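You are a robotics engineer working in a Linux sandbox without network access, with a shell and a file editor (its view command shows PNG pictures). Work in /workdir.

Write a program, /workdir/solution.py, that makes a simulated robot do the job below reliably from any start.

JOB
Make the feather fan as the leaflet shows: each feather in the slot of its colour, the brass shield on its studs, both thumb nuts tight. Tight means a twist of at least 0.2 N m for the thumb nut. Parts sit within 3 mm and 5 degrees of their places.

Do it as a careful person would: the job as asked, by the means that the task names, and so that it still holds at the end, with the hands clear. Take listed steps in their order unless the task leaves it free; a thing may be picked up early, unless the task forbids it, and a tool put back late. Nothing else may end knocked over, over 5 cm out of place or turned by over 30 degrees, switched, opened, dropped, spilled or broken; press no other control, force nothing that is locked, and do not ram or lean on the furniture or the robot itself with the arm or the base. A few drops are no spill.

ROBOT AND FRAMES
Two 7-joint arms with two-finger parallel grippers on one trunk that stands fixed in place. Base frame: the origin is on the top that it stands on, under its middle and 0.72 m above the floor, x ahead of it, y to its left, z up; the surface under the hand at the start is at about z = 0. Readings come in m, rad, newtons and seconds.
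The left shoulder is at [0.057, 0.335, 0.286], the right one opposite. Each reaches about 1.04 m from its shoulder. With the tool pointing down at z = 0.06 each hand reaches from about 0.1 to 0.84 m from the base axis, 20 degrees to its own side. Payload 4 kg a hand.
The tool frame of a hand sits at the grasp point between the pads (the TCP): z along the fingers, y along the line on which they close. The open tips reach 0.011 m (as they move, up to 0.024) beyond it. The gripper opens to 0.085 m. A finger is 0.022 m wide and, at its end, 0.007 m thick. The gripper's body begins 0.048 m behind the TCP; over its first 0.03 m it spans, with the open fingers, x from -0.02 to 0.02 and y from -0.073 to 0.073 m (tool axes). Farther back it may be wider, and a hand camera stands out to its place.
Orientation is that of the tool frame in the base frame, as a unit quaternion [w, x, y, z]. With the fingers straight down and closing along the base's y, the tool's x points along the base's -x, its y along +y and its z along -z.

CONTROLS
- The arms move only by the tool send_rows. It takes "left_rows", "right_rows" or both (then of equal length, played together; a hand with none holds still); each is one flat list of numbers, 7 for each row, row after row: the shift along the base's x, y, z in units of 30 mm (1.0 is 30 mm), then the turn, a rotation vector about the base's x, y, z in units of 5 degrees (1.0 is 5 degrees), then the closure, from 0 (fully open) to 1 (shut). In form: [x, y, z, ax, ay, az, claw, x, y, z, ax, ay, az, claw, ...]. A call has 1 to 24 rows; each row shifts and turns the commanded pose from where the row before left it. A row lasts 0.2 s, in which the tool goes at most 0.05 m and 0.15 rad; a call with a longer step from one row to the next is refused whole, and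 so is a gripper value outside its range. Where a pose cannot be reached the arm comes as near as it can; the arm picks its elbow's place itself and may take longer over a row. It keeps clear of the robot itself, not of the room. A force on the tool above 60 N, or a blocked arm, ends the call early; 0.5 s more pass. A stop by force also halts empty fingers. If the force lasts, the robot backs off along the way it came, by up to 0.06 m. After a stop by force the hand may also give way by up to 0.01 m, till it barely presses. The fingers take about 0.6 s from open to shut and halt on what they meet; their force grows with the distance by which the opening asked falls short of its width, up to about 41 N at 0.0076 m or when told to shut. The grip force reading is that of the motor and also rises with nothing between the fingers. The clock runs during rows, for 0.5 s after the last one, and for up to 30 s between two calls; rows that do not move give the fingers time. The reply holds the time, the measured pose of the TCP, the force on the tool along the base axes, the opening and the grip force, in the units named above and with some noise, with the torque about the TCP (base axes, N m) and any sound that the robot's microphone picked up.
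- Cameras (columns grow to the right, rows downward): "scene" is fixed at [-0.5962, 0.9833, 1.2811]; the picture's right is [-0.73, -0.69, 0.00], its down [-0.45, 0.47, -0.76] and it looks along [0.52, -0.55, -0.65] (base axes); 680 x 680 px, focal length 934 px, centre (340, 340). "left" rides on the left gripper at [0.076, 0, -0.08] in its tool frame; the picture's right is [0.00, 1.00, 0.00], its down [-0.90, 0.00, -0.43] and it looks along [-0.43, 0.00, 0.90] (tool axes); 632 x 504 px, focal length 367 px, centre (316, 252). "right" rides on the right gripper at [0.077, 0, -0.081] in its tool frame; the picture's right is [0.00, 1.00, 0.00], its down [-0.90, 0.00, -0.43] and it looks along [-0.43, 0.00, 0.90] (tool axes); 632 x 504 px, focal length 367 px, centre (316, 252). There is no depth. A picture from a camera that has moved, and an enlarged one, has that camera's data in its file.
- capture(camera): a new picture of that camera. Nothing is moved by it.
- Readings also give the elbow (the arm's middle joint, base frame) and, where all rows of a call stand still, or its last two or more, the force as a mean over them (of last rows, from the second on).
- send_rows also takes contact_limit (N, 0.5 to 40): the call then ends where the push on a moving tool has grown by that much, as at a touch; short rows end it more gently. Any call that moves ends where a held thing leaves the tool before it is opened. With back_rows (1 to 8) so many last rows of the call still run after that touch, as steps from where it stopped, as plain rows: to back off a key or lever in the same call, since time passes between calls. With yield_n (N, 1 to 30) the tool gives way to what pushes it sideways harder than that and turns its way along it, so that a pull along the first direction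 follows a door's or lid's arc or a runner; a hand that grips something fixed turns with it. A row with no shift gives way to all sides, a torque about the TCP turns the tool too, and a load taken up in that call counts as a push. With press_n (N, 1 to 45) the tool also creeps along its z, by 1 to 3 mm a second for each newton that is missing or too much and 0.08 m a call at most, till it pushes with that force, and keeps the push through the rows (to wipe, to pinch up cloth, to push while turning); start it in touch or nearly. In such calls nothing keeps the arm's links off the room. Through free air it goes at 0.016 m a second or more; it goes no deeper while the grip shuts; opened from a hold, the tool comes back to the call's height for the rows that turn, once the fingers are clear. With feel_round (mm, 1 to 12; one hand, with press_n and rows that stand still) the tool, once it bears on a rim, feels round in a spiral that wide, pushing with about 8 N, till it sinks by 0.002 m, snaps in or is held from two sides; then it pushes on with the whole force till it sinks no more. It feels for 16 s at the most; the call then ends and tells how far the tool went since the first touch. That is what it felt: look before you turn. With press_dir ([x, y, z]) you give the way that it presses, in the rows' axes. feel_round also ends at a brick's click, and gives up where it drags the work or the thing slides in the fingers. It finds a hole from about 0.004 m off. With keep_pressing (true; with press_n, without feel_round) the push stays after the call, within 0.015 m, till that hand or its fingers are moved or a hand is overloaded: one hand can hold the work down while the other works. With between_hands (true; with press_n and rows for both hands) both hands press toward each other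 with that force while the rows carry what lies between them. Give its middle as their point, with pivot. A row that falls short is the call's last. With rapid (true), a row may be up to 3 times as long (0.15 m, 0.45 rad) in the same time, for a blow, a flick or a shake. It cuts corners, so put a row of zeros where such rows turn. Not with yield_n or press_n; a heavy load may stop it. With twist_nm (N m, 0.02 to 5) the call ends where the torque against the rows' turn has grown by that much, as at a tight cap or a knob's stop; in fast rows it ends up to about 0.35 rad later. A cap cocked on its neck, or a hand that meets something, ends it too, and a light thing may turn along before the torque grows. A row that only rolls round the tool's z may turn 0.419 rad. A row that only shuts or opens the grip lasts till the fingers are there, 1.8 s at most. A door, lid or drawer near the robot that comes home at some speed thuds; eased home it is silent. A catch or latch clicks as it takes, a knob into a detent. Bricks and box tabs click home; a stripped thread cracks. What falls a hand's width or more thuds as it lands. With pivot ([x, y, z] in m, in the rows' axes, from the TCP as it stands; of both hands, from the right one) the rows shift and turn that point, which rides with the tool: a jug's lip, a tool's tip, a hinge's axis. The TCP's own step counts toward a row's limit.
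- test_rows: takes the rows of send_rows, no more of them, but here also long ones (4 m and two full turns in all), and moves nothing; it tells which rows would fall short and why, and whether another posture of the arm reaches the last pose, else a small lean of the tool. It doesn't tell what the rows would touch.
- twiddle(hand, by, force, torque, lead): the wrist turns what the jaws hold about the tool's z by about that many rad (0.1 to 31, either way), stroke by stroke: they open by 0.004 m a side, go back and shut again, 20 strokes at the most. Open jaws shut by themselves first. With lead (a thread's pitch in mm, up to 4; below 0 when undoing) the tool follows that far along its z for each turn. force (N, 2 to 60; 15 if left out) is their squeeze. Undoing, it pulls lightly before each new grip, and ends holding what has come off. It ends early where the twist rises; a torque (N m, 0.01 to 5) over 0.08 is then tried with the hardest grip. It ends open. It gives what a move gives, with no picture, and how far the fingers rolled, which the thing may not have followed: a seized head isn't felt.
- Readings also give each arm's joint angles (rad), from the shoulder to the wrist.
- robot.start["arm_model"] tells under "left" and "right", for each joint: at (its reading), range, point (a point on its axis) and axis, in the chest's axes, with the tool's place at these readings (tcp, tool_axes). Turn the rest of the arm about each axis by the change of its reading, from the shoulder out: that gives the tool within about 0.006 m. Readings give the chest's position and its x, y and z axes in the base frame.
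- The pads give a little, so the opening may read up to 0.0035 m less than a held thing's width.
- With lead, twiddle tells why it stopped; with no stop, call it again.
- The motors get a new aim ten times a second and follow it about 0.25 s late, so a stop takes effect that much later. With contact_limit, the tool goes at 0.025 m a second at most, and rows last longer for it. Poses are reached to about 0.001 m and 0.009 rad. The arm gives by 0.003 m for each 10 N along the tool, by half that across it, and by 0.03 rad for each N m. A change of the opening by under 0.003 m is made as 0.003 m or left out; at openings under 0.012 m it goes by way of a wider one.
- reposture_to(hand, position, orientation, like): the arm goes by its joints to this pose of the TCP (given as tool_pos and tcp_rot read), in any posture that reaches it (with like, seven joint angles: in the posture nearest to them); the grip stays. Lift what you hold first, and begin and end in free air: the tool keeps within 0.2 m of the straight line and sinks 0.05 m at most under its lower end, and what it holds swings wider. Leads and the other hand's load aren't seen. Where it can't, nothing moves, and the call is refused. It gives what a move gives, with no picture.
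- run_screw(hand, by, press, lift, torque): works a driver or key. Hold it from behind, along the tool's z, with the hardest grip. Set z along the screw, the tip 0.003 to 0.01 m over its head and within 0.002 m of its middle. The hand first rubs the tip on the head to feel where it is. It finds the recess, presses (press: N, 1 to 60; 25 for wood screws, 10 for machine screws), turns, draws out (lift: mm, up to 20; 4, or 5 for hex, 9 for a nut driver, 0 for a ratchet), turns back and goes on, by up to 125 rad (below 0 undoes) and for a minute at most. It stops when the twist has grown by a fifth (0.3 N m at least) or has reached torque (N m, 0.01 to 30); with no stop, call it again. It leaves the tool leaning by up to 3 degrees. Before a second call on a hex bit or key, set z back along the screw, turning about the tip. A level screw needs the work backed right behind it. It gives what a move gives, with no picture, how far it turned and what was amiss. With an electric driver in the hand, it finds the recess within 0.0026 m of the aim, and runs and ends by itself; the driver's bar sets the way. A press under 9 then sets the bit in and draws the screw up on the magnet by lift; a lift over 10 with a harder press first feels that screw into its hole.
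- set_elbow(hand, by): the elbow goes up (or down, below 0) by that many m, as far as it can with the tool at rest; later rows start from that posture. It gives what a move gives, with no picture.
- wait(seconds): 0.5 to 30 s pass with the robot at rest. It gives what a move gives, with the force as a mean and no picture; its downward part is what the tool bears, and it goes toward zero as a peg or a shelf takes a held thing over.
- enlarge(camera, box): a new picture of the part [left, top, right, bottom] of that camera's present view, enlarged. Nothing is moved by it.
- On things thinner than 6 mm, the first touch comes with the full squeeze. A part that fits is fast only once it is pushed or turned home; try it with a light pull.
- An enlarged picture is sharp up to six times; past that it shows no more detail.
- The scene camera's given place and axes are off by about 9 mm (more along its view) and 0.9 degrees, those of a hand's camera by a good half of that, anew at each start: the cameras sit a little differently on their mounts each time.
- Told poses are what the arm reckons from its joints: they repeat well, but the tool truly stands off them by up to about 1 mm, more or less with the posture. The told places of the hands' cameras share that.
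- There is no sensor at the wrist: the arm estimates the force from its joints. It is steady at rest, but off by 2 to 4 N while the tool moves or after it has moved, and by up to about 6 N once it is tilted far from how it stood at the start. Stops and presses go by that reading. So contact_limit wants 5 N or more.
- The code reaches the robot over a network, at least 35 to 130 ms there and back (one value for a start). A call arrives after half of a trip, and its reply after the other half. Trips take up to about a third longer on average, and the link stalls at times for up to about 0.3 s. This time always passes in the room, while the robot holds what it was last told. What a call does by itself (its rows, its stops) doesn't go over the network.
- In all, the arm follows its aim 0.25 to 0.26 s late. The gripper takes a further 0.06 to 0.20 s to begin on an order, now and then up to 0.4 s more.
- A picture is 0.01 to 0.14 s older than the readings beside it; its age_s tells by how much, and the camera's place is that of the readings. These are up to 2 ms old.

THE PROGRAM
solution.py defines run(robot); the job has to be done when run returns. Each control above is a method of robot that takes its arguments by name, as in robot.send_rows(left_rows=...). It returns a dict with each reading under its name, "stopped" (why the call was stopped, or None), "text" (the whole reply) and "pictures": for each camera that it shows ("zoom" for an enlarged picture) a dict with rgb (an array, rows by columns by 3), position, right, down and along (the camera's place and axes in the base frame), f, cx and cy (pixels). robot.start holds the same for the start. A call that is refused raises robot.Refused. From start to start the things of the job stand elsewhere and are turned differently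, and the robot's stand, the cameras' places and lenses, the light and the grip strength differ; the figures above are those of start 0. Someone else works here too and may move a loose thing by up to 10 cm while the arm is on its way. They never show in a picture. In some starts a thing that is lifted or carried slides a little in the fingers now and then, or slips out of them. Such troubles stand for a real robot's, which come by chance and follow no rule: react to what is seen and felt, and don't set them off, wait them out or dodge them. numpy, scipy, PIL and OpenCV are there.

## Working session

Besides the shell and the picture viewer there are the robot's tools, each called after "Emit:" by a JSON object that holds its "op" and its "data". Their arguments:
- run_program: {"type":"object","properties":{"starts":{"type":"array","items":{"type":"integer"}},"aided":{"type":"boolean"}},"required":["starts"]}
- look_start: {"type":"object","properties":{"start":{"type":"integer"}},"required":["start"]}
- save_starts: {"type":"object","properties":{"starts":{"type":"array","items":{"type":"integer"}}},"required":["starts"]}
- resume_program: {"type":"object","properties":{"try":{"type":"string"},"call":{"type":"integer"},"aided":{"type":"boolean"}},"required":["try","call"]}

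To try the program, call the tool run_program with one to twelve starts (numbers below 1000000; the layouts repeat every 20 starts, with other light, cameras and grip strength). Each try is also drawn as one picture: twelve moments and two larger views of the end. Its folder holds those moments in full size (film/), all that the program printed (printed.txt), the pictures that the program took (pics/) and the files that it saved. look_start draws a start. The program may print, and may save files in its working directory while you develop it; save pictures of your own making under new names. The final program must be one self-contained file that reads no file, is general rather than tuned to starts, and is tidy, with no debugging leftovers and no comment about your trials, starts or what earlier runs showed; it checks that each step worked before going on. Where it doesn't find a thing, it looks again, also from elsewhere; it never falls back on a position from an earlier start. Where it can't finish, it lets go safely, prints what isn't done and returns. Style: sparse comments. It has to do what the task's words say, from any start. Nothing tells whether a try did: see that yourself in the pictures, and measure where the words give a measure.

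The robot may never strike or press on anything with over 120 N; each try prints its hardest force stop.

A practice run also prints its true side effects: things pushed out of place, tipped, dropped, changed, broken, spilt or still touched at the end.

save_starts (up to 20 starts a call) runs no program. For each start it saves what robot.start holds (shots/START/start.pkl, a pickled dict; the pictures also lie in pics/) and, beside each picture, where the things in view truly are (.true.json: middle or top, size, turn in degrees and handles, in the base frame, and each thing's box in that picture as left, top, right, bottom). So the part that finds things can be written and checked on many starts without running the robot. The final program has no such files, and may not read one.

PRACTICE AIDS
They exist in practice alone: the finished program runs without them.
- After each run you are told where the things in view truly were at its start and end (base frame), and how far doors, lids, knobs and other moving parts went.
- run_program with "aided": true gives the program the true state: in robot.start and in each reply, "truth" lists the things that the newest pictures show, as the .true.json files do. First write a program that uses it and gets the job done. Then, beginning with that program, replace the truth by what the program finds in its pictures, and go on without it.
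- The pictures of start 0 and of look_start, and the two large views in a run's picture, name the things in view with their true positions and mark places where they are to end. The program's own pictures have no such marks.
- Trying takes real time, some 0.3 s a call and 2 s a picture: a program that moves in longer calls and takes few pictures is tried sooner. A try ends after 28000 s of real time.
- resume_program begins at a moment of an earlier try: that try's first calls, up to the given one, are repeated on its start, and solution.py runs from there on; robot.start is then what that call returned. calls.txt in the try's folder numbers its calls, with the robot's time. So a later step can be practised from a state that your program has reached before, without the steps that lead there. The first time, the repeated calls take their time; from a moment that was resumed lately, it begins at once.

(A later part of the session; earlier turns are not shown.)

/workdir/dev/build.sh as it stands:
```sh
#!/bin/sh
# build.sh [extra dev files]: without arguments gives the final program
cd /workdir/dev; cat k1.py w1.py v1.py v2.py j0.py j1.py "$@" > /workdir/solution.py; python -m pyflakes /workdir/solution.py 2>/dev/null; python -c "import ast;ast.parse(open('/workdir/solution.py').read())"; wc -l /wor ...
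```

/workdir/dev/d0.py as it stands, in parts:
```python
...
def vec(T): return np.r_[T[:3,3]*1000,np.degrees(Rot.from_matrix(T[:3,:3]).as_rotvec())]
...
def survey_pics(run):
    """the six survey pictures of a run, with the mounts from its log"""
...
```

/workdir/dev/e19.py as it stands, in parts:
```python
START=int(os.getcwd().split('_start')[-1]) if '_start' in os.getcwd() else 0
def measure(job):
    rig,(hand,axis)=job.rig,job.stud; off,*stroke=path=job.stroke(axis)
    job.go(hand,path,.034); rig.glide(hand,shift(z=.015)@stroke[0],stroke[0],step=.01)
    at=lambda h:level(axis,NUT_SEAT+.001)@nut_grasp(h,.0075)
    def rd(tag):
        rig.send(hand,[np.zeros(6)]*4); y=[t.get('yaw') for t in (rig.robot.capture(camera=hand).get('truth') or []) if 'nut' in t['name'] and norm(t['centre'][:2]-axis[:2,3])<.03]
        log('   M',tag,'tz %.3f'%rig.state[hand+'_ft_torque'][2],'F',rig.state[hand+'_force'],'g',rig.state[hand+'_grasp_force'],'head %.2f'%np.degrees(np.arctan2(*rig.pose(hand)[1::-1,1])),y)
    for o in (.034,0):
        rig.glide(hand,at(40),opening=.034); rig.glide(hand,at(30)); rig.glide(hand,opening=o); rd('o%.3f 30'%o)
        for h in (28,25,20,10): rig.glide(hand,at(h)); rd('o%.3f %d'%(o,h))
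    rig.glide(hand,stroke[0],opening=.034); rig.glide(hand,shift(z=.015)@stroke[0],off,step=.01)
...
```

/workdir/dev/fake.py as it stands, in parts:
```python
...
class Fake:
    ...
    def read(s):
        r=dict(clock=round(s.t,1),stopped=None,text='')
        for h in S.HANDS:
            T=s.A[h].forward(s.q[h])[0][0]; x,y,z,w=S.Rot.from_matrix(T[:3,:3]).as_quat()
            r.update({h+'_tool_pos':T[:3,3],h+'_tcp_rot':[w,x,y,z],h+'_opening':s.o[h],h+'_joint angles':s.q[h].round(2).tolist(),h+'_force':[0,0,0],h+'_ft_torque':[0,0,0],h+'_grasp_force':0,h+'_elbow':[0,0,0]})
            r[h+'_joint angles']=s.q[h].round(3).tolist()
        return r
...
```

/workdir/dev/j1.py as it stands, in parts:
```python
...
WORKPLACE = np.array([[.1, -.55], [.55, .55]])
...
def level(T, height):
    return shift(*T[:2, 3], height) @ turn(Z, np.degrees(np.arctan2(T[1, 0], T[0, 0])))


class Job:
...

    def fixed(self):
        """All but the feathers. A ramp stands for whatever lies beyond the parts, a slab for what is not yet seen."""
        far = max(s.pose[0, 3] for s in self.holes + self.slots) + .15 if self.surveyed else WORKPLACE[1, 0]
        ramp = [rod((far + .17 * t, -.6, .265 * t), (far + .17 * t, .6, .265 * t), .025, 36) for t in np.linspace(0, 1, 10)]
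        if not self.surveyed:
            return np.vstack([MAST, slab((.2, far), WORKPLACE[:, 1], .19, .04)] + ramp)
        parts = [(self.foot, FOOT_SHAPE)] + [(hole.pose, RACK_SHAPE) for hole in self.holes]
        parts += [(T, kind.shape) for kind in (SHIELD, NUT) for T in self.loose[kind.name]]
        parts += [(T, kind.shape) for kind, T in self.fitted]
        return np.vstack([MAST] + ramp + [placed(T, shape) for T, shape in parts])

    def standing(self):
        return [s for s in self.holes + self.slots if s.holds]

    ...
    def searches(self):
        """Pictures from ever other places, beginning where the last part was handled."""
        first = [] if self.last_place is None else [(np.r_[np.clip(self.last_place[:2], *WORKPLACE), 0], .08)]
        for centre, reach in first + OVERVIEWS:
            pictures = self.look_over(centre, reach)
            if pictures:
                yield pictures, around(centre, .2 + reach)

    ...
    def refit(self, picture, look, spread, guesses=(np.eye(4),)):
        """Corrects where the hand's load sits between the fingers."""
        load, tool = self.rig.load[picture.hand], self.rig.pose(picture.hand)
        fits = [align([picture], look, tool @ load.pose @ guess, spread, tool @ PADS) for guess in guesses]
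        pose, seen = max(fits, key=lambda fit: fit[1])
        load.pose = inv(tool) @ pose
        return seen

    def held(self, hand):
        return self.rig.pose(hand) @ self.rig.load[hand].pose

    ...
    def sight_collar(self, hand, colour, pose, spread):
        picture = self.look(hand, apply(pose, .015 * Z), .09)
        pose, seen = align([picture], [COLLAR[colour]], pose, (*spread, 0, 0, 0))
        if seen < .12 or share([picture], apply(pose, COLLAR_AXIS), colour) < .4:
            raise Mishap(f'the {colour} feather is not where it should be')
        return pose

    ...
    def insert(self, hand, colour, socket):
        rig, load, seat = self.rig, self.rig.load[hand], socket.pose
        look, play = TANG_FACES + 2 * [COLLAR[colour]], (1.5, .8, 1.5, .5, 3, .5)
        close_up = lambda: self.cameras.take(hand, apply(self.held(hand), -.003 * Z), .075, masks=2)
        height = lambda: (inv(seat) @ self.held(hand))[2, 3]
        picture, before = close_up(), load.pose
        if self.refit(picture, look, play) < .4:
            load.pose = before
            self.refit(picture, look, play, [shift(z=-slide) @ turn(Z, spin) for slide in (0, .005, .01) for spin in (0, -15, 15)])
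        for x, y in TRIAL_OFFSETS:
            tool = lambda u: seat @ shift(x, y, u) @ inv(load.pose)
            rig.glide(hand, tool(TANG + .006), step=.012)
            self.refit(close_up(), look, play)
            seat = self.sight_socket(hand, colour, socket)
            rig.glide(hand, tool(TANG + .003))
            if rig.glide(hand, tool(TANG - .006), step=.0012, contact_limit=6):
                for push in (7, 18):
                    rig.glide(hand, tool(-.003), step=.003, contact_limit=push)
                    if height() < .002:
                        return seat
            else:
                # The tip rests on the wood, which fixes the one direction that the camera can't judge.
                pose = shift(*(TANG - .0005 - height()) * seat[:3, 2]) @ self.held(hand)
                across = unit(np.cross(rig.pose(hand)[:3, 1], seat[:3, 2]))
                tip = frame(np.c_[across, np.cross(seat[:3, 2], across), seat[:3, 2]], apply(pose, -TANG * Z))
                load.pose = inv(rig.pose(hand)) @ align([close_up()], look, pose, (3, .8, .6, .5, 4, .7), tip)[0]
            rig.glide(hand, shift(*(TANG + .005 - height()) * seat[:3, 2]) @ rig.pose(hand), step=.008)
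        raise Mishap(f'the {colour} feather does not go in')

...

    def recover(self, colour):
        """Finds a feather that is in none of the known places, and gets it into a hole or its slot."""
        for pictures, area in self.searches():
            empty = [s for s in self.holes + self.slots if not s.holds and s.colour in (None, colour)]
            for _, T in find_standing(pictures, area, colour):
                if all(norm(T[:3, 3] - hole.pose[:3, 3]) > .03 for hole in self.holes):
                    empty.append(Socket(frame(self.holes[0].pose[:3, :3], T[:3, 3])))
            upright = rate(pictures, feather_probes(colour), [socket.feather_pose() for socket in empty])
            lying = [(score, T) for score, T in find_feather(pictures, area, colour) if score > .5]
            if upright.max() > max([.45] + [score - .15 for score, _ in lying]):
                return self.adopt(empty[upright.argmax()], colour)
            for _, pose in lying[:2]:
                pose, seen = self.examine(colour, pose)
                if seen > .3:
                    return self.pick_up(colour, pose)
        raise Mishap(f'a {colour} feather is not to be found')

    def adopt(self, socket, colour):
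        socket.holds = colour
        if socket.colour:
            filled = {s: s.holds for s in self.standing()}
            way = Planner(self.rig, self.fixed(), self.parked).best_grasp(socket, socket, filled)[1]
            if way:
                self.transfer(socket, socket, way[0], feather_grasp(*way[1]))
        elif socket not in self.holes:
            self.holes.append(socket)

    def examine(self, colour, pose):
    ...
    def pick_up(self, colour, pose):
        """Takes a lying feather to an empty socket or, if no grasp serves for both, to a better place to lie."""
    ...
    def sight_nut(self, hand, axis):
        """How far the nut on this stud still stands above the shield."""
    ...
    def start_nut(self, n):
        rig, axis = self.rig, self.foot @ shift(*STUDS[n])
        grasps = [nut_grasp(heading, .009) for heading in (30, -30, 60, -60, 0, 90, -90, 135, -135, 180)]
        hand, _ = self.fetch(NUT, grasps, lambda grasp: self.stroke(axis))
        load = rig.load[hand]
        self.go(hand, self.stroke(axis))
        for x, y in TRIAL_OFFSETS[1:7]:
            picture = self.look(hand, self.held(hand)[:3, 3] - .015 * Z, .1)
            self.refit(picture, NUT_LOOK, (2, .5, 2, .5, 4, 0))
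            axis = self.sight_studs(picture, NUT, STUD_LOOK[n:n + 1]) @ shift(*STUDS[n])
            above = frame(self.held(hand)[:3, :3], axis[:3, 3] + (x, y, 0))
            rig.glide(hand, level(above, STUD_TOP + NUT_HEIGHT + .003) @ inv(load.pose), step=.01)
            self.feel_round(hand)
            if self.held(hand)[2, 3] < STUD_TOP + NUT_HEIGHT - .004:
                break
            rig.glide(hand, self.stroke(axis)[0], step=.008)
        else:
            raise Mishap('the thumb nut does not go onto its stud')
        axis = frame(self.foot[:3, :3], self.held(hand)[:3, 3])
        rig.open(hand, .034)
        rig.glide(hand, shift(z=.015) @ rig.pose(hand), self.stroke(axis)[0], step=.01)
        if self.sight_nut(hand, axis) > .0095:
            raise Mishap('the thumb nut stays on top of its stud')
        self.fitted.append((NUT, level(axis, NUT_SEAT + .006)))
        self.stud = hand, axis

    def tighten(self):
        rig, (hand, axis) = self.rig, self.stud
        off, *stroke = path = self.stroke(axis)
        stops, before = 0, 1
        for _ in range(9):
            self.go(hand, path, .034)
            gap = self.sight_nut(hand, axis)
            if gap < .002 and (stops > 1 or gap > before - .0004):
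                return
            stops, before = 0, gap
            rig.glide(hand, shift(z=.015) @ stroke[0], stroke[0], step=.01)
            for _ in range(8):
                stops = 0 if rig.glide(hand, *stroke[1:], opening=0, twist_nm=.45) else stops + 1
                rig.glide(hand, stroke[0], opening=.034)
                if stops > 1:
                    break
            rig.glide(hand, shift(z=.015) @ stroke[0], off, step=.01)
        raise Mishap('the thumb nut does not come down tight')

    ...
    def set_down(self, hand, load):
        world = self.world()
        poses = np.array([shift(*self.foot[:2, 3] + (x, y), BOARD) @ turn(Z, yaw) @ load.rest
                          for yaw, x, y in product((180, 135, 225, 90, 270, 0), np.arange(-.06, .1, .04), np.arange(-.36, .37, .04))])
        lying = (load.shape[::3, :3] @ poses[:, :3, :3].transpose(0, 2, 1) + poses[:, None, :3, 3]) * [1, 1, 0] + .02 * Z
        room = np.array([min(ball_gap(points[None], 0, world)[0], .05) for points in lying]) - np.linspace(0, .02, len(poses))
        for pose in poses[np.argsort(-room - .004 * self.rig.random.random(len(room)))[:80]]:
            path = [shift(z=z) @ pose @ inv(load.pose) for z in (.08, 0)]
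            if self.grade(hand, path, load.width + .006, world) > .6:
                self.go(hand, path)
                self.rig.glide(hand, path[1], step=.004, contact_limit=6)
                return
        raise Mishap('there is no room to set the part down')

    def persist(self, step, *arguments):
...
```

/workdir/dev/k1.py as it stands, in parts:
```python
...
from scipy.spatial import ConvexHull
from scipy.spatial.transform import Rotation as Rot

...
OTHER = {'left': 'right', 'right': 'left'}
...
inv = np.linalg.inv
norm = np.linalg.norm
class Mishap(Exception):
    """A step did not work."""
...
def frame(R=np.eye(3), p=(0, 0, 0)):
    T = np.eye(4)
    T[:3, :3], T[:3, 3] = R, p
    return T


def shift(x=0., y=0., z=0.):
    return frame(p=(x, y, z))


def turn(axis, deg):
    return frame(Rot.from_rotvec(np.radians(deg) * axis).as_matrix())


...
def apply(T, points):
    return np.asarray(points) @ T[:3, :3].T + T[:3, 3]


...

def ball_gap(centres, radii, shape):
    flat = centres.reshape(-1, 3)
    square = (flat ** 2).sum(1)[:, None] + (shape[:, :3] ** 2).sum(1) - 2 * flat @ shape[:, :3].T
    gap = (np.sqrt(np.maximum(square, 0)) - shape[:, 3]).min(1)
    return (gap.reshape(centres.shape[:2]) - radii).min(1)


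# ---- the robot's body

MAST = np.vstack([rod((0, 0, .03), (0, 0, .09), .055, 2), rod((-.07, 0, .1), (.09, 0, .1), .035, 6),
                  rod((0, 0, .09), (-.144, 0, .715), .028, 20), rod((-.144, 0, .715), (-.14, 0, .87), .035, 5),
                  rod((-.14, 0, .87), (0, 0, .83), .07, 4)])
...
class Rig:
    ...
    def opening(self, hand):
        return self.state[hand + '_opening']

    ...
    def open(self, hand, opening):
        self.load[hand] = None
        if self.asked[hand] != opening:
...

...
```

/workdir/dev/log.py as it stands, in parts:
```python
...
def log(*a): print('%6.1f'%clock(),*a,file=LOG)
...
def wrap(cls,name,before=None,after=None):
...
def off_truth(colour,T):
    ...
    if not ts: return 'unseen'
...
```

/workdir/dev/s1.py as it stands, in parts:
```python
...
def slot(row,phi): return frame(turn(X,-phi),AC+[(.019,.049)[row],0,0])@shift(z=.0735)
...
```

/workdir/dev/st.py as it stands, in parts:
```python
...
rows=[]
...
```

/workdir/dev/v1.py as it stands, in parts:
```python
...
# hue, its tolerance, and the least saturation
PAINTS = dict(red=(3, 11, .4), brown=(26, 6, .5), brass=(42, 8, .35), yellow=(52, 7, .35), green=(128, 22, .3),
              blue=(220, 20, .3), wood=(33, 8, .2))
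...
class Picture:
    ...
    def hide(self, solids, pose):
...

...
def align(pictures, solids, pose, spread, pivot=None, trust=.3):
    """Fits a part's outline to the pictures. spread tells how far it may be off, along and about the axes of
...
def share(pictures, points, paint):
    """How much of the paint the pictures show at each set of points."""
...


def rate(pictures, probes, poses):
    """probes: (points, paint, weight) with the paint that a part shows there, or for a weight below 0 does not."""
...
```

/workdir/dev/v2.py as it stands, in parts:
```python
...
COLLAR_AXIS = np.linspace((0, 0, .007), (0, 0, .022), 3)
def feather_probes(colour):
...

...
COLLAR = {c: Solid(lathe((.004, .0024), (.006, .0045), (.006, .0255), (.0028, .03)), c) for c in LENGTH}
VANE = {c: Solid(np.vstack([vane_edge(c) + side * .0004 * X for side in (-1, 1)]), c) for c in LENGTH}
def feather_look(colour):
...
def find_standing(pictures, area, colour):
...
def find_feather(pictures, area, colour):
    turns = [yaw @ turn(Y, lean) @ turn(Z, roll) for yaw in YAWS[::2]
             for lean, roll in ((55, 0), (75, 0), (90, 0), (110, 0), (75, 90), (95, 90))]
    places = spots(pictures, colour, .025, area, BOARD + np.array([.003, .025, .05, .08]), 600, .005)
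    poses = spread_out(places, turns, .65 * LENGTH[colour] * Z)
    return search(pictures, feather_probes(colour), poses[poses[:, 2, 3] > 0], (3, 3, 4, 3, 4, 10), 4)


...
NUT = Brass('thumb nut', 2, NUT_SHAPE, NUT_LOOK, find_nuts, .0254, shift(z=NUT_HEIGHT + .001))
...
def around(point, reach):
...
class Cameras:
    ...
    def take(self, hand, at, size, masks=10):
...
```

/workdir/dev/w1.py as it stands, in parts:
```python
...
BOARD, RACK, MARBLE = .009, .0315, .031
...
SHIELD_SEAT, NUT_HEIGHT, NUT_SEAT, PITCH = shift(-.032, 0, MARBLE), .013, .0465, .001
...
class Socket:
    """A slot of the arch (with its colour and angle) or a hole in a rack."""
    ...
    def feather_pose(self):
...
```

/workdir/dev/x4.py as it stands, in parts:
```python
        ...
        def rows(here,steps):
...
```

```bash
cd /workdir/dev; python - <<'E'
s=open('k1.py').read()
old=s[s.index("def ball_gap("):s.index("# ---- the robot's body")]
new='''def ball_gap(centres, radii, shape):
    """Least distance, up to 5 cm, between each set of balls and a shape."""
    gaps, radii = [], np.reshape(radii, (-1, 1))
    for points in centres:
        low, high = (points - radii).min(0) - .05, (points + radii).max(0) + .05
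        near = shape[((shape[:, :3] + shape[:, 3:] > low) & (shape[:, :3] - shape[:, 3:] < high)).all(1)]
        gaps.append((cdist(points, near[:, :3]) - near[:, 3] - radii).min(initial=.05))
    return np.array(gaps)


'''
s=s.replace(old,new).replace("from scipy.spatial.transform","from scipy.spatial.distance import cdist\nfrom scipy.spatial.transform")
open('k1.py','w').write(s)
s=open('v1.py').read()
s=s.replace("yellow=(52, 7, .35)","yellow=(51, 9, .35)")
open('v1.py','w').write(s)
s=open('j1.py').read()
s=s.replace("if seen < .12 or share([picture], apply(pose, COLLAR_AXIS), colour) < .4:","if seen < (.12 if share([picture], apply(pose, COLLAR_AXIS), colour) > .4 else .3):")
s=s.replace("room = np.array([min(ball_gap(points[None], 0, world)[0], .05) for points in lying]) - np.linspace(0, .02, len(poses))","room = ball_gap(lying, 0, world) - np.linspace(0, .02, len(poses))")
open('j1.py','w').write(s)
E
cat > c15.py <<'E'
exec(open('d0.py').read())
W=np.array([[.1, -.55], [.55, .55]])
H=[(.3,.265,'brown'),(.3,.327,'red'),(.3,.389,'red'),(.38,.295,'brown'),(.38,.357,'green'),(.38,.419,'green'),(.3,-.235,'blue'),(.3,-.297,'yellow'),(.3,-.359,'blue'),(.38,-.265,'yellow'),(.38,-.327,'white')]
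for run in ('019_start22','019_start23','019_start24'):
    print(run); out=[]
    for x,y,c in H[1::2]+H[-1:]:
        ps=survey_pics(run); ps=ps[:3] if y<0 else ps[3:]
        for x2,y2,c2 in H:
            if (x2,y2)!=(x,y):
                for p in ps: p.hide([COLLAR[c2],VANE[c2]],shift(x2,y2,RACK))
        T=shift(x,y,RACK); a=align(ps,feather_look(c),T,(3,3,3,3,3,12),T@shift(z=.03))
        f=[(s,align(ps,feather_look(c),F,(3,3,3,3,3,12),F@shift(z=.03))[1],norm(F[:3,3]-T[:3,3])) for s,F in find_feather(ps,around(np.array([.33,np.sign(y)*.27]),.35),c)]
        print('  ',c,'rate %.2f seen %.2f'%(rate(ps,feather_probes(c),[T])[0],a[1]),vec(inv(T)@a[0]).round(0),['%.2f/%.2f/%d'%(s,v,d*1000) for s,v,d in f])
E
python c15.py
```

```text
019_start22
   red rate 0.58 seen 0.33 [-0.  1. -1. -0.  1. -1.] ['0.58/0.09/149', '0.56/0.12/143', '0.55/0.12/164', '0.55/0.10/148']
   brown rate 0.73 seen 0.30 [-1.  1.  1.  0.  0. -1.] ['0.61/0.15/13', '0.57/0.14/100', '0.57/0.15/69', '0.57/0.18/59']
   green rate 0.57 seen 0.28 [ 1.  1. -0.  0.  0. -1.] ['0.48/0.09/73', '0.45/0.10/79', '0.43/0.11/56', '0.42/0.08/62']
   yellow rate 0.53 seen 0.36 [-1. -0.  0.  0.  0.  1.] ['0.58/0.29/276', '0.56/0.16/316', '0.55/0.08/302', '0.55/0.08/274']
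   yellow rate 0.73 seen 0.35 [-0. -1. -0.  0.  0. -1.] ['0.72/0.17/16', '0.70/0.18/11', '0.66/0.15/30', '0.64/0.14/78']
   white rate 0.55 seen 0.41 [-1. -1.  1.  0.  1.  1.] ['0.85/0.35/143', '0.82/0.26/130', '0.82/0.36/318', '0.80/0.31/320']
019_start23
   red rate 0.57 seen 0.38 [ 1.  1.  1.  1. -0. -2.] ['0.58/0.13/144', '0.55/0.16/163', '0.55/0.12/153', '0.55/0.15/108']
   brown rate 0.78 seen 0.38 [ 1. -0. -0.  0.  1. -3.] ['0.69/0.15/8', '0.65/0.16/95', '0.58/0.16/104', '0.57/0.20/48']
   green rate 0.72 seen 0.28 [ 2. -1.  0. -0. -0.  1.] ['0.61/0.15/93', '0.47/0.12/53', '0.45/0.14/94', '0.43/0.14/54']
   yellow rate 0.55 seen 0.28 [ 1. -1.  0. -0.  0.  0.] ['0.63/0.13/314', '0.63/0.08/305', '0.62/0.08/283', '0.62/0.08/247']
   yellow rate 0.92 seen 0.43 [ 2. -1. -1. -0. -0. -0.] ['0.82/0.18/10', '0.75/0.19/7', '0.71/0.17/16', '0.66/0.19/25']
   white rate 0.50 seen 0.40 [ 1. -1. -0. -1.  0.  1.] ['1.03/0.26/209', '1.03/0.31/181', '1.03/0.34/198', '1.01/0.25/192']
019_start24
   red rate 0.61 seen 0.37 [ 1. -1.  1.  0.  0. -2.] ['0.58/0.12/144', '0.56/0.16/146', '0.55/0.14/107', '0.54/0.16/155']
   brown rate 0.77 seen 0.38 [ 0. -1. -0. -0.  1. -2.] ['0.70/0.15/8', '0.63/0.18/162', '0.63/0.22/146', '0.63/0.16/102']
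   green rate 0.58 seen 0.28 [ 1. -1. -0. -0. -0. -0.] ['0.52/0.15/94', '0.47/0.13/59', '0.42/0.15/43', '0.41/0.16/45']
   yellow rate 0.53 seen 0.28 [ 1. -1. -0.  0.  0.  3.] ['0.74/0.23/258', '0.69/0.25/237', '0.58/0.32/281', '0.57/0.11/287']
   yellow rate 0.86 seen 0.35 [-0. -2.  0. -0.  1. -3.] ['0.78/0.14/18', '0.72/0.21/87', '0.69/0.16/23', '0.67/0.23/118']
   white rate 0.48 seen 0.37 [-1. -2.  1. -0.  1.  3.] ['1.03/0.33/194', '1.01/0.25/288', '1.01/0.33/227', '0.99/0.24/188']
```

```bash
cd /workdir/dev; python - <<'E'
s=open('j1.py').read()
old=s[s.index("    def recover("):s.index("    def adopt(")]
new='''    def recover(self, colour):
        """Finds a feather that is in none of the known places, and gets it into a hole or its slot."""
        for pictures, area in self.searches():
            fit = lambda T: align(pictures, feather_look(colour), T, (3, 3, 3, 3, 3, 12), T @ shift(z=.03))
            empty = [s for s in self.holes + self.slots if not s.holds and s.colour in (None, colour)]
            for score, T in find_standing(pictures, area, colour):
                if score > .6 and all(norm(T[:3, 3] - hole.pose[:3, 3]) > .03 for hole in self.holes):
                    empty.append(Socket(frame(self.holes[0].pose[:3, :3], T[:3, 3])))
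            for socket in empty:
                if rate(pictures, feather_probes(colour), [socket.feather_pose()])[0] > .35:
                    pose, seen = fit(socket.feather_pose())
                    if seen > .2 and norm(apply(inv(socket.pose) @ pose, .015 * Z)[:2]) < .005:
                        return self.adopt(socket, colour)
            lying = [fit(T) for score, T in find_feather(pictures, area, colour) if score > .5 and T[0, 3] < self.far() - .02]
            for pose, _ in sorted(lying, key=lambda found: -found[1])[:3]:
                pose, seen = self.examine(colour, pose)
                if seen > .3:
                    return self.pick_up(colour, pose)
        raise Mishap(f'a {colour} feather is not to be found')

'''
s=s.replace(old,new)
s=s.replace('''    def fixed(self):
        """All but the feathers. A ramp stands for whatever lies beyond the parts, a slab for what is not yet seen."""
        far = max(s.pose[0, 3] for s in self.holes + self.slots) + .15 if self.surveyed else WORKPLACE[1, 0]
''','''    def far(self):
        return max(s.pose[0, 3] for s in self.holes + self.slots) + .15 if self.surveyed else WORKPLACE[1, 0]

    def fixed(self):
        """All but the feathers. A ramp stands for whatever lies beyond the parts, a slab for what is not yet seen."""
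        far = self.far()
''')
s=s.replace("yield pictures, around(centre, .2 + reach)","yield pictures, np.minimum(around(centre, .2 + reach), (self.far(), np.inf))")
s=s.replace("[shift(z=-slide) @ turn(Z, spin) for slide in (0, .005, .01) for spin in (0, -15, 15)]","[shift(z=-slide) for slide in (0, .005, .01)]")
s=s.replace("if self.refit(picture, look, play) < .4:","if self.refit(picture, look, play) < .2:")
s=s.replace("""        if self.sight_nut(hand, axis) > .0095:
            raise Mishap('the thumb nut stays on top of its stud')
        self.fitted.append((NUT, level(axis, NUT_SEAT + .006)))
        self.stud = hand, axis
""","""        gap = self.sight_nut(hand, axis)
        if gap > .0105:
            raise Mishap('the thumb nut stays on top of its stud')
        self.fitted.append((NUT, level(axis, NUT_SEAT + .006)))
        self.stud = hand, axis, gap
""")
s=s.replace("rig, (hand, axis) = self.rig, self.stud","rig, (hand, axis, first) = self.rig, self.stud")
s=s.replace("if gap < .002 and (stops > 1 or gap > before - .0004):","if gap < max(.002, first - .004) and (stops > 1 or gap > before - .0004):")
open('j1.py','w').write(s)
s=open('v2.py').read()
s=s.replace("(3, 3, 4, 3, 4, 10), 4)","(3, 3, 4, 3, 4, 10), 6)")
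open('v2.py','w').write(s)
E
sed -e 's/(hand,axis)=job.rig,job.stud/(hand,axis,_)=job.rig,job.stud/' e19.py | sed -n '1,/^def experiment/p' | head -n -1 > meas.py
cat > e20.py <<'E'
def pack(p): return dict(jpg=cv2.imencode('.jpg',np.uint8(np.clip(p.rgb*220,0,255)),[1,96])[1],clear=cv2.imencode('.png',p.clear)[1],pose=p.pose,told=p.told,f=p.f,centre=p.centre,hand=p.hand)
def pair(j,hand,colour,socket):
    ps=[j.cameras.take(hand,apply(j.held(hand),-.003*Z),.075,masks=2),j.cameras.take(OTHER[hand],apply(j.held(hand),.04*Z),.2)]
    DEV['n']+=1
    pickle.dump(dict(ps=[pack(p) for p in ps],solids=[],colour=colour,hand=hand,tool=j.rig.pose(hand),pose=j.held(hand),opening=j.rig.opening(hand),truth=DEV['truth'],foot=j.foot,standing=[(s.holds,s.feather_pose()) for s in j.standing()],seat=socket.pose),open('p%04d.pkl'%DEV['n'],'wb'))
    log('   pair',DEV['n'],off_truth(colour,j.held(hand)))
wrap(Job,'insert',pair)
def experiment(robot):
    job=Job(robot); ok=job.persist(job.survey)
    if START<34:
        print('ok',ok and job.persist(job.fill,job.rows[0]) and job.persist(job.fill,job.rows[1])); return
    ok=ok and job.persist(job.fit_shield) and job.persist(job.start_nut,START%2) and job.persist(job.tighten)
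    if ok: measure(job)
    job.persist(job.withdraw); print('ok',ok)
E
./build.sh log.py; /usr/bin/time -v python dry.py 1 2>&1 | grep -E "^[0-9\[lr]|Maximum res|Error|line"; ./build.sh log.py meas.py e20.py
```

```text
1520 /workdir/solution.py
bash: line 375: /usr/bin/time: No such file or directory
1546 /workdir/solution.py
```

```bash
cd /workdir/dev; ./build.sh log.py; echo "    import resource; print('MB',resource.getrusage(resource.RUSAGE_SELF).ru_maxrss/1000)" >> dry.py; python dry.py 1 2>&1 | tail -4; ./build.sh log.py meas.py e20.py
```

```text
1520 /workdir/solution.py
279.61425132276094 15.728814840316772
575.0484698658732 54.601531744003296
786.911678843101 62.89598989486694
MB 171.608
1546 /workdir/solution.py
```

Emit:
{"op": "run_program", "data": {"starts": [30,31,32,33,34,35], "aided": true}}

```text
start 30: the program ran to its end; ended at 1337 s after 806 calls; force stops 0; side effects: none; picture: runs/020_start30/film.png
truly, at the start (base frame, m): marble fan foot middle [0.31, 0.085, 0.045], turned -90.0 degrees; red feather middle [0.3, 0.389, 0.098], turned -90.0 degrees; green feather middle [0.38, 0.419, 0.098], turned -90.0 degrees; brown feather middle [0.3, 0.265, 0.098], turned -90.0 degrees; brown feather middle [0.38, 0.295, 0.098], turned -90.0 degrees; green feather middle [0.38, 0.357, 0.098], turned -90.0 degrees; red feather middle [0.3, 0.327, 0.098], turned -90.0 degrees; yellow feather middle [0.38, -0.265, 0.076], turned -90.0 degrees; blue feather middle [0.3, -0.235, 0.076], turned -90.0 degrees; white feather middle [0.38, -0.327, 0.076], turned -90.0 degrees; blue feather middle [0.3, -0.359, 0.076], turned -90.0 degrees; yellow feather middle [0.3, -0.297, 0.076], turned -90.0 degrees; brass shield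 middle [0.215, -0.29, 0.044], turned -90.0 degrees; thumb nut middle [0.215, 0.27, 0.016], turned -90.0 degrees; thumb nut middle [0.215, 0.34, 0.016], turned -90.0 degrees; feather fan leaflet middle [0.595, -0.3, 0.133], turned -90.0 degrees
truly, at the end (base frame, m): marble fan foot middle [0.31, 0.085, 0.045], turned -90.0 degrees; red feather middle [0.355, -0.009, 0.111], turned -90.0 degrees; green feather middle [0.359, 0.146, 0.132], turned -90.0 degrees; brown feather middle [0.363, 0.109, 0.144], turned -90.0 degrees; brown feather middle [0.359, 0.061, 0.144], turned -90.0 degrees; green feather middle [0.359, 0.024, 0.132], turned -90.0 degrees; red feather middle [0.363, 0.179, 0.111], turned -90.0 degrees; yellow feather middle [0.33, 0.15, 0.104], turned -90.0 degrees; blue feather middle [0.33, 0.121, 0.119], turned -90.0 degrees; white feather middle [0.331, 0.085, 0.124], turned -90.0 degrees; blue feather middle [0.328, 0.049, 0.119], turned -90.0 degrees; yellow feather middle [0.329, 0.02, 0.104], turned -90.0 degrees; brass shield middle [0.215, -0.29, 0.044], turned -90.0 degrees; thumb nut middle [0.215, 0.27, 0.016], turned -90.0 degrees; thumb nut middle [0.215, 0.34, 0.016], turned -90.0 degrees; feather board middle [0.33, 0.0, 0.016], turned -90.0 degrees
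the green feather is not where it should be
the white feather does not go in
the white feather does not go in
the blue feather does not go in
the part slipped in the right hand
ok True

start 31: the program ran to its end; ended at 678 s after 437 calls; force stops 0; side effects: none; picture: runs/020_start31/film.png
truly, at the start (base frame, m): marble fan foot middle [0.31, 0.085, 0.045], turned -90.0 degrees; red feather middle [0.3, 0.389, 0.098], turned -90.0 degrees; green feather middle [0.38, 0.419, 0.098], turned -90.0 degrees; brown feather middle [0.3, 0.265, 0.098], turned -90.0 degrees; brown feather middle [0.38, 0.295, 0.098], turned -90.0 degrees; green feather middle [0.38, 0.357, 0.098], turned -90.0 degrees; red feather middle [0.3, 0.327, 0.098], turned -90.0 degrees; yellow feather middle [0.38, -0.265, 0.076], turned -90.0 degrees; blue feather middle [0.3, -0.235, 0.076], turned -90.0 degrees; white feather middle [0.38, -0.327, 0.076], turned -90.0 degrees; blue feather middle [0.3, -0.359, 0.076], turned -90.0 degrees; yellow feather middle [0.3, -0.297, 0.076], turned -90.0 degrees; brass shield middle [0.215, -0.29, 0.044], turned -90.0 degrees; thumb nut middle [0.215, 0.27, 0.016], turned -90.0 degrees; thumb nut middle [0.215, 0.34, 0.016], turned -90.0 degrees; feather fan leaflet middle [0.595, -0.3, 0.133], turned -90.0 degrees
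truly, at the end (base frame, m): marble fan foot middle [0.31, 0.085, 0.045], turned -90.0 degrees; red feather middle [0.359, -0.009, 0.111], turned -90.0 degrees; green feather middle [0.359, 0.146, 0.132], turned -90.0 degrees; brown feather middle [0.363, 0.109, 0.144], turned -90.0 degrees; brown feather middle [0.355, 0.061, 0.144], turned -90.0 degrees; green feather middle [0.361, 0.024, 0.132], turned -90.0 degrees; red feather middle [0.363, 0.179, 0.111], turned -90.0 degrees; yellow feather middle [0.329, 0.15, 0.104], turned -90.0 degrees; blue feather middle [0.329, 0.121, 0.119], turned -90.0 degrees; white feather middle [0.329, 0.085, 0.124], turned -90.0 degrees; blue feather middle [0.328, 0.049, 0.119], turned -90.0 degrees; yellow feather middle [0.33, 0.02, 0.104], turned -90.0 degrees; brass shield middle [0.215, -0.29, 0.044], turned -90.0 degrees; thumb nut middle [0.215, 0.27, 0.016], turned -90.0 degrees; thumb nut middle [0.215, 0.34, 0.016], turned -90.0 degrees; feather board middle [0.33, 0.0, 0.016], turned -90.0 degrees
ok True

start 32: the program ran to its end; ended at 646 s after 379 calls; force stops 0; side effects: none; picture: runs/020_start32/film.png
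truly, at the start (base frame, m): marble fan foot middle [0.31, 0.085, 0.045], turned -90.0 degrees; red feather middle [0.3, 0.389, 0.098], turned -90.0 degrees; green feather middle [0.38, 0.419, 0.098], turned -90.0 degrees; brown feather middle [0.3, 0.265, 0.098], turned -90.0 degrees; brown feather middle [0.38, 0.295, 0.098], turned -90.0 degrees; green feather middle [0.38, 0.357, 0.098], turned -90.0 degrees; red feather middle [0.3, 0.327, 0.098], turned -90.0 degrees; yellow feather middle [0.38, -0.265, 0.076], turned -90.0 degrees; blue feather middle [0.3, -0.235, 0.076], turned -90.0 degrees; white feather middle [0.38, -0.327, 0.076], turned -90.0 degrees; blue feather middle [0.3, -0.359, 0.076], turned -90.0 degrees; yellow feather middle [0.3, -0.297, 0.076], turned -90.0 degrees; brass shield middle [0.215, -0.29, 0.044], turned -90.0 degrees; thumb nut middle [0.215, 0.27, 0.016], turned -90.0 degrees; thumb nut middle [0.215, 0.34, 0.016], turned -90.0 degrees; blue duster middle [0.587, 0.42, 0.018], its own corners [[0.578, 0.432, 0.001], [0.553, 0.339, 0.001], [0.671, 0.401, 0.001], [0.606, 0.533, 0.001]], 28% lying open
truly, at the end (base frame, m): marble fan foot middle [0.31, 0.085, 0.045], turned -90.0 degrees; red feather middle [0.36, -0.009, 0.111], turned -90.0 degrees; green feather middle [0.36, 0.146, 0.132], turned -90.0 degrees; brown feather middle [0.36, 0.109, 0.144], turned -90.0 degrees; brown feather middle [0.355, 0.061, 0.144], turned -90.0 degrees; green feather middle [0.356, 0.024, 0.132], turned -90.0 degrees; red feather middle [0.364, 0.181, 0.112], turned -90.0 degrees; yellow feather middle [0.329, 0.02, 0.104], turned -90.0 degrees; blue feather middle [0.329, 0.049, 0.119], turned -90.0 degrees; white feather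 middle [0.332, 0.085, 0.124], turned -90.0 degrees; blue feather middle [0.331, 0.121, 0.119], turned -90.0 degrees; yellow feather middle [0.33, 0.15, 0.104], turned -90.0 degrees; brass shield middle [0.215, -0.29, 0.044], turned -90.0 degrees; thumb nut middle [0.215, 0.27, 0.016], turned -90.0 degrees; thumb nut middle [0.215, 0.34, 0.016], turned -90.0 degrees; feather board middle [0.33, 0.0, 0.016], turned -90.0 degrees
ok True

start 33: the program ran to its end; ended at 659 s after 401 calls; force stops 0; side effects: none; picture: runs/020_start33/film.png
truly, at the start (base frame, m): marble fan foot middle [0.31, 0.085, 0.045], turned -90.0 degrees; red feather middle [0.3, 0.389, 0.098], turned -90.0 degrees; green feather middle [0.38, 0.419, 0.098], turned -90.0 degrees; brown feather middle [0.3, 0.265, 0.098], turned -90.0 degrees; brown feather middle [0.38, 0.295, 0.098], turned -90.0 degrees; green feather middle [0.38, 0.357, 0.098], turned -90.0 degrees; red feather middle [0.3, 0.327, 0.098], turned -90.0 degrees; yellow feather middle [0.38, -0.265, 0.076], turned -90.0 degrees; blue feather middle [0.3, -0.235, 0.076], turned -90.0 degrees; white feather middle [0.38, -0.327, 0.076], turned -90.0 degrees; blue feather middle [0.3, -0.359, 0.076], turned -90.0 degrees; yellow feather middle [0.3, -0.297, 0.076], turned -90.0 degrees; brass shield middle [0.215, -0.29, 0.044], turned -90.0 degrees; thumb nut middle [0.215, 0.27, 0.016], turned -90.0 degrees; thumb nut middle [0.215, 0.34, 0.016], turned -90.0 degrees; feather fan leaflet middle [0.595, -0.3, 0.133], turned -90.0 degrees
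truly, at the end (base frame, m): marble fan foot middle [0.31, 0.085, 0.045], turned -90.0 degrees; red feather middle [0.358, -0.009, 0.111], turned -90.0 degrees; green feather middle [0.359, 0.146, 0.132], turned -90.0 degrees; brown feather middle [0.361, 0.109, 0.144], turned -90.0 degrees; brown feather middle [0.356, 0.061, 0.144], turned -90.0 degrees; green feather middle [0.359, 0.024, 0.132], turned -90.0 degrees; red feather middle [0.363, 0.18, 0.111], turned -90.0 degrees; yellow feather middle [0.33, 0.15, 0.104], turned -90.0 degrees; blue feather middle [0.33, 0.121, 0.119], turned -90.0 degrees; white feather middle [0.326, 0.082, 0.124], turned -90.0 degrees; blue feather middle [0.328, 0.049, 0.119], turned -90.0 degrees; yellow feather middle [0.332, 0.02, 0.104], turned -90.0 degrees; brass shield middle [0.215, -0.29, 0.044], turned -90.0 degrees; thumb nut middle [0.215, 0.27, 0.016], turned -90.0 degrees; thumb nut middle [0.215, 0.34, 0.016], turned -90.0 degrees; feather board middle [0.33, 0.0, 0.016], turned -90.0 degrees
ok True

start 34: the program ran to its end; ended at 494 s after 211 calls; force stops 0; side effects: none; picture: runs/020_start34/film.png
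truly, at the start (base frame, m): marble fan foot middle [0.31, 0.085, 0.045], turned -90.0 degrees; red feather middle [0.3, 0.389, 0.098], turned -90.0 degrees; green feather middle [0.38, 0.419, 0.098], turned -90.0 degrees; brown feather middle [0.3, 0.265, 0.098], turned -90.0 degrees; brown feather middle [0.38, 0.295, 0.098], turned -90.0 degrees; green feather middle [0.38, 0.357, 0.098], turned -90.0 degrees; red feather middle [0.3, 0.327, 0.098], turned -90.0 degrees; yellow feather middle [0.38, -0.265, 0.076], turned -90.0 degrees; blue feather middle [0.3, -0.235, 0.076], turned -90.0 degrees; white feather middle [0.38, -0.327, 0.076], turned -90.0 degrees; blue feather middle [0.3, -0.359, 0.076], turned -90.0 degrees; yellow feather middle [0.3, -0.297, 0.076], turned -90.0 degrees; brass shield middle [0.215, -0.29, 0.044], turned -90.0 degrees; thumb nut middle [0.215, 0.27, 0.016], turned -90.0 degrees; thumb nut middle [0.215, 0.34, 0.016], turned -90.0 degrees; feather fan leaflet middle [0.595, -0.3, 0.133], turned -90.0 degrees
truly, at the end (base frame, m): marble fan foot middle [0.31, 0.085, 0.045], turned -90.0 degrees; red feather middle [0.3, 0.389, 0.098], turned -90.0 degrees; green feather middle [0.38, 0.419, 0.098], turned -90.0 degrees; brown feather middle [0.3, 0.265, 0.098], turned -90.0 degrees; brown feather middle [0.38, 0.295, 0.098], turned -90.0 degrees; green feather middle [0.38, 0.357, 0.098], turned -90.0 degrees; red feather middle [0.3, 0.327, 0.098], turned -90.0 degrees; yellow feather middle [0.38, -0.265, 0.076], turned -90.0 degrees; blue feather middle [0.3, -0.235, 0.076], turned -90.0 degrees; white feather middle [0.38, -0.327, 0.076], turned -90.0 degrees; blue feather middle [0.3, -0.359, 0.076], turned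 -90.0 degrees; yellow feather middle [0.3, -0.297, 0.076], turned -90.0 degrees; brass shield middle [0.285, 0.086, 0.057], turned -90.0 degrees; thumb nut middle [0.272, 0.017, 0.04], turned -102.0 degrees; thumb nut middle [0.215, 0.34, 0.016], turned -90.0 degrees; blue duster middle [0.587, 0.42, 0.018], its own corners [[0.578, 0.432, 0.001], [0.553, 0.339, 0.001], [0.671, 0.401, 0.001], [0.606, 0.533, 0.001]], 28% lying open
ok True

start 35: the program ran to its end; ended at 473 s after 202 calls; force stops 0; side effects: none; picture: runs/020_start35/film.png
truly, at the start (base frame, m): marble fan foot middle [0.31, 0.085, 0.045], turned -90.0 degrees; red feather middle [0.3, 0.389, 0.098], turned -90.0 degrees; green feather middle [0.38, 0.419, 0.098], turned -90.0 degrees; brown feather middle [0.3, 0.265, 0.098], turned -90.0 degrees; brown feather middle [0.38, 0.295, 0.098], turned -90.0 degrees; green feather middle [0.38, 0.357, 0.098], turned -90.0 degrees; red feather middle [0.3, 0.327, 0.098], turned -90.0 degrees; yellow feather middle [0.38, -0.265, 0.076], turned -90.0 degrees; blue feather middle [0.3, -0.235, 0.076], turned -90.0 degrees; white feather middle [0.38, -0.327, 0.076], turned -90.0 degrees; blue feather middle [0.3, -0.359, 0.076], turned -90.0 degrees; yellow feather middle [0.3, -0.297, 0.076], turned -90.0 degrees; brass shield middle [0.215, -0.29, 0.044], turned -90.0 degrees; thumb nut middle [0.215, 0.27, 0.016], turned -90.0 degrees; thumb nut middle [0.215, 0.34, 0.016], turned -90.0 degrees; feather fan leaflet middle [0.595, -0.3, 0.133], turned -90.0 degrees
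truly, at the end (base frame, m): marble fan foot middle [0.31, 0.085, 0.045], turned -90.0 degrees; red feather middle [0.3, 0.389, 0.098], turned -90.0 degrees; green feather middle [0.38, 0.419, 0.098], turned -90.0 degrees; brown feather middle [0.3, 0.265, 0.098], turned -90.0 degrees; brown feather middle [0.38, 0.295, 0.098], turned -90.0 degrees; green feather middle [0.38, 0.357, 0.098], turned -90.0 degrees; red feather middle [0.3, 0.327, 0.098], turned -90.0 degrees; yellow feather middle [0.38, -0.265, 0.076], turned -90.0 degrees; blue feather middle [0.3, -0.235, 0.076], turned -90.0 degrees; white feather middle [0.38, -0.327, 0.076], turned -90.0 degrees; blue feather middle [0.3, -0.359, 0.076], turned -90.0 degrees; yellow feather middle [0.3, -0.297, 0.076], turned -90.0 degrees; brass shield middle [0.283, 0.086, 0.057], turned -90.0 degrees; thumb nut middle [0.272, 0.153, 0.04], turned -93.0 degrees; thumb nut middle [0.215, 0.34, 0.016], turned -90.0 degrees; blue duster middle [0.587, 0.42, 0.018], its own corners [[0.578, 0.432, 0.001], [0.553, 0.339, 0.001], [0.671, 0.401, 0.001], [0.606, 0.533, 0.001]], 28% lying open
ok True
```

```bash
cd /workdir/runs; for s in 34 35; do grep -E " M |nut gap|seized|felt|stop|fit_shield<|studs" 020_start$s/log.txt | sed -e 's/  */ /g; s/stopped in row/row/; s/(.*hand).*F /F /' | cut -c1-130; done; for s in 30 31 32 33; do echo $s $(awk '/##/{if(n)printf "%s ", k; n=1;k=0} /sight_socket/{k++} END{print k}' 020_start$s/log.txt); done
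```

```text
 139.1 align 20 sight_studs<fit_shield 0.26 [ 0. -0.5 0. 0. 0. -0. ]
 141.5 stop {'contact_limit': 6} row 10 F [1.6, -0.1, -0.5] o 0.018
 144.4 stop {'feel_round': 4} row 2 F [-0.8, -0.5, -0.7] o 0.018
 151.6 felt [279.2 85.3 30.3 0.1 0.4 -0.2]
 155.5 align 22 fit_shield<persist 0.46 [ 2.5 0.8 0.7 0.5 -0.5 0.4]
 190.8 align 26 sight_studs<start_nut 0.29 [ 0.8 -0.6 0. 0. 0. 0.1]
 209.9 felt [271.5 16.6 51.8 0.8 -1.1 5.2]
 213.0 nut gap 6.7 [([0.272, 0.017, 0.046], -77.0, 0)]
 214.1 nut gap 6.7 [([0.272, 0.017, 0.046], -77.0, 0)]
 268.1 nut gap 4.3 [([0.272, 0.017, 0.045], 2.0, 0)]
 328.4 nut gap 3.0 [([0.272, 0.017, 0.043], 90.0, 0)]
 386.8 nut gap 1.7 [([0.272, 0.017, 0.041], 166.0, 0)]
 421.3 stop {'twist_nm': 0.45} row 2 F [1.4, 1.2, -0.6] o 0.0253
 431.6 stop {'twist_nm': 0.45} row 3 F [0.9, 1.9, 0.2] o 0.0253
 436.6 nut gap -0.2 [([0.272, 0.017, 0.04], -101.0, 0)]
 438.6 stop {'twist_nm': 0.45} row 3 F [0.7, 0.8, 1.3] o 0.0253
 441.1 stop {'twist_nm': 0.45} row 3 F [1.0, 1.0, 1.3] o 0.0253
 446.3 nut gap 0.1 [([0.272, 0.017, 0.04], -102.0, 0)]
 453.2 M o0.034 30 tz -0.060 F [2.1, 1.2, -0.8] g 0.2 head 119.50 [-102.0]
 455.4 M o0.034 28 tz -0.120 F [2.0, 2.0, 0.9] g 0.0 head 117.84 [-102.0]
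 457.5 M o0.034 25 tz -0.080 F [-0.5, 1.9, 0.7] g 0.0 head 114.78 [-102.0]
 459.7 M o0.034 20 tz -0.030 F [1.2, 2.0, 0.1] g 0.0 head 109.39 [-102.0]
 462.1 M o0.034 10 tz -0.020 F [1.1, -0.9, -1.1] g 0.0 head 100.14 [-102.0]
 467.2 M o0.000 30 tz -0.150 F [1.7, -0.6, 1.9] g 33.6 head 119.74 [-102.0]
 469.4 M o0.000 28 tz -0.010 F [-0.4, -0.9, 0.5] g 34.1 head 117.95 [-102.0]
 471.5 M o0.000 25 tz -0.020 F [1.4, 1.9, 3.8] g 33.9 head 114.65 [-102.0]
 473.7 M o0.000 20 tz 0.090 F [2.1, 2.1, 0.5] g 33.4 head 109.40 [-102.0]
 476.1 M o0.000 10 tz -0.240 F [0.8, 2.7, 3.4] g 33.6 head 99.78 [-102.0]
 135.2 align 20 sight_studs<fit_shield 0.23 [-0.1 -0.2 -0. 0. 0. -0. ]
 137.7 stop {'contact_limit': 6} row 6 F [0.1, 1.2, -0.2] o 0.018
 157.9 felt [278.4 84. 30.2 -0.3 -1. -0.2]
 157.9 stop {'contact_limit': 7} row 1 F [2.2, 0.1, -2.0] o 0.018
 161.9 align 22 fit_shield<persist 0.46 [-1.9 1.3 0.8 0.2 -0. 0.3]
 194.2 align 26 sight_studs<start_nut 0.28 [ 0.8 0.3 0. 0. 0. -0.1]
 213.4 felt [273.4 153.5 51.5 0.1 -0.7 6.5]
 216.4 nut gap 5.4 [([0.272, 0.153, 0.046], -74.0, 0)]
 217.5 nut gap 5.3 [([0.272, 0.153, 0.046], -74.0, 0)]
 274.0 nut gap 4.6 [([0.272, 0.153, 0.045], 7.0, 0)]
 327.8 nut gap 1.8 [([0.272, 0.153, 0.043], 89.0, 0)]
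 381.8 nut gap 0.8 [([0.272, 0.153, 0.041], 168.0, 0)]
 402.5 stop {'twist_nm': 0.45} row 5 F [0.8, -0.4, 1.0] o 0.0248
 413.4 stop {'twist_nm': 0.45} row 6 F [0.3, 0.9, 1.7] o 0.0252
 417.5 stop {'twist_nm': 0.45} row 10 F [-0.5, -0.1, -0.5] o 0.0248
 426.5 nut gap 0.2 [([0.272, 0.153, 0.04], -93.0, 0)]
 433.4 M o0.034 30 tz -0.030 F [0.8, 0.4, -0.2] g 0.2 head 121.02 [-93.0]
 435.6 M o0.034 28 tz -0.020 F [0.2, -0.1, -0.3] g 0.0 head 118.65 [-93.0]
 437.7 M o0.034 25 tz -0.100 F [-0.8, -1.4, -0.3] g 0.0 head 116.11 [-93.0]
 439.9 M o0.034 20 tz -0.070 F [0.0, -0.2, -0.7] g 0.1 head 110.66 [-93.0]
 442.2 M o0.034 10 tz -0.030 F [-0.9, -2.5, 0.1] g 0.0 head 100.91 [-93.0]
 447.2 M o0.000 30 tz 0.060 F [-0.9, 1.9, -0.1] g 31.1 head 120.81 [-93.0]
 449.4 M o0.000 28 tz -0.020 F [-1.0, 3.5, -1.0] g 31.2 head 118.92 [-93.0]
 451.5 M o0.000 25 tz -0.030 F [-2.3, 1.9, 0.8] g 31.1 head 115.94 [-93.0]
 453.6 M o0.000 20 tz -0.120 F [-4.0, 0.6, 0.6] g 30.8 head 110.81 [-93.0]
 456.0 M o0.000 10 tz 0.060 F [-1.7, 2.0, 1.6] g 30.7 head 101.04 [-93.0]
30 1 1 1 1 1 1 1 2 1 1 1 1 19 10 1 1 1 1
31 1 1 1 1 1 1 1 1 7 1 1 2 2 1 1
32 1 1 1 1 1 1 1 2 1 1 1 1 1 2
33 1 2 2 2 1 1 1 1 1 1 1 1 1 1 1
```

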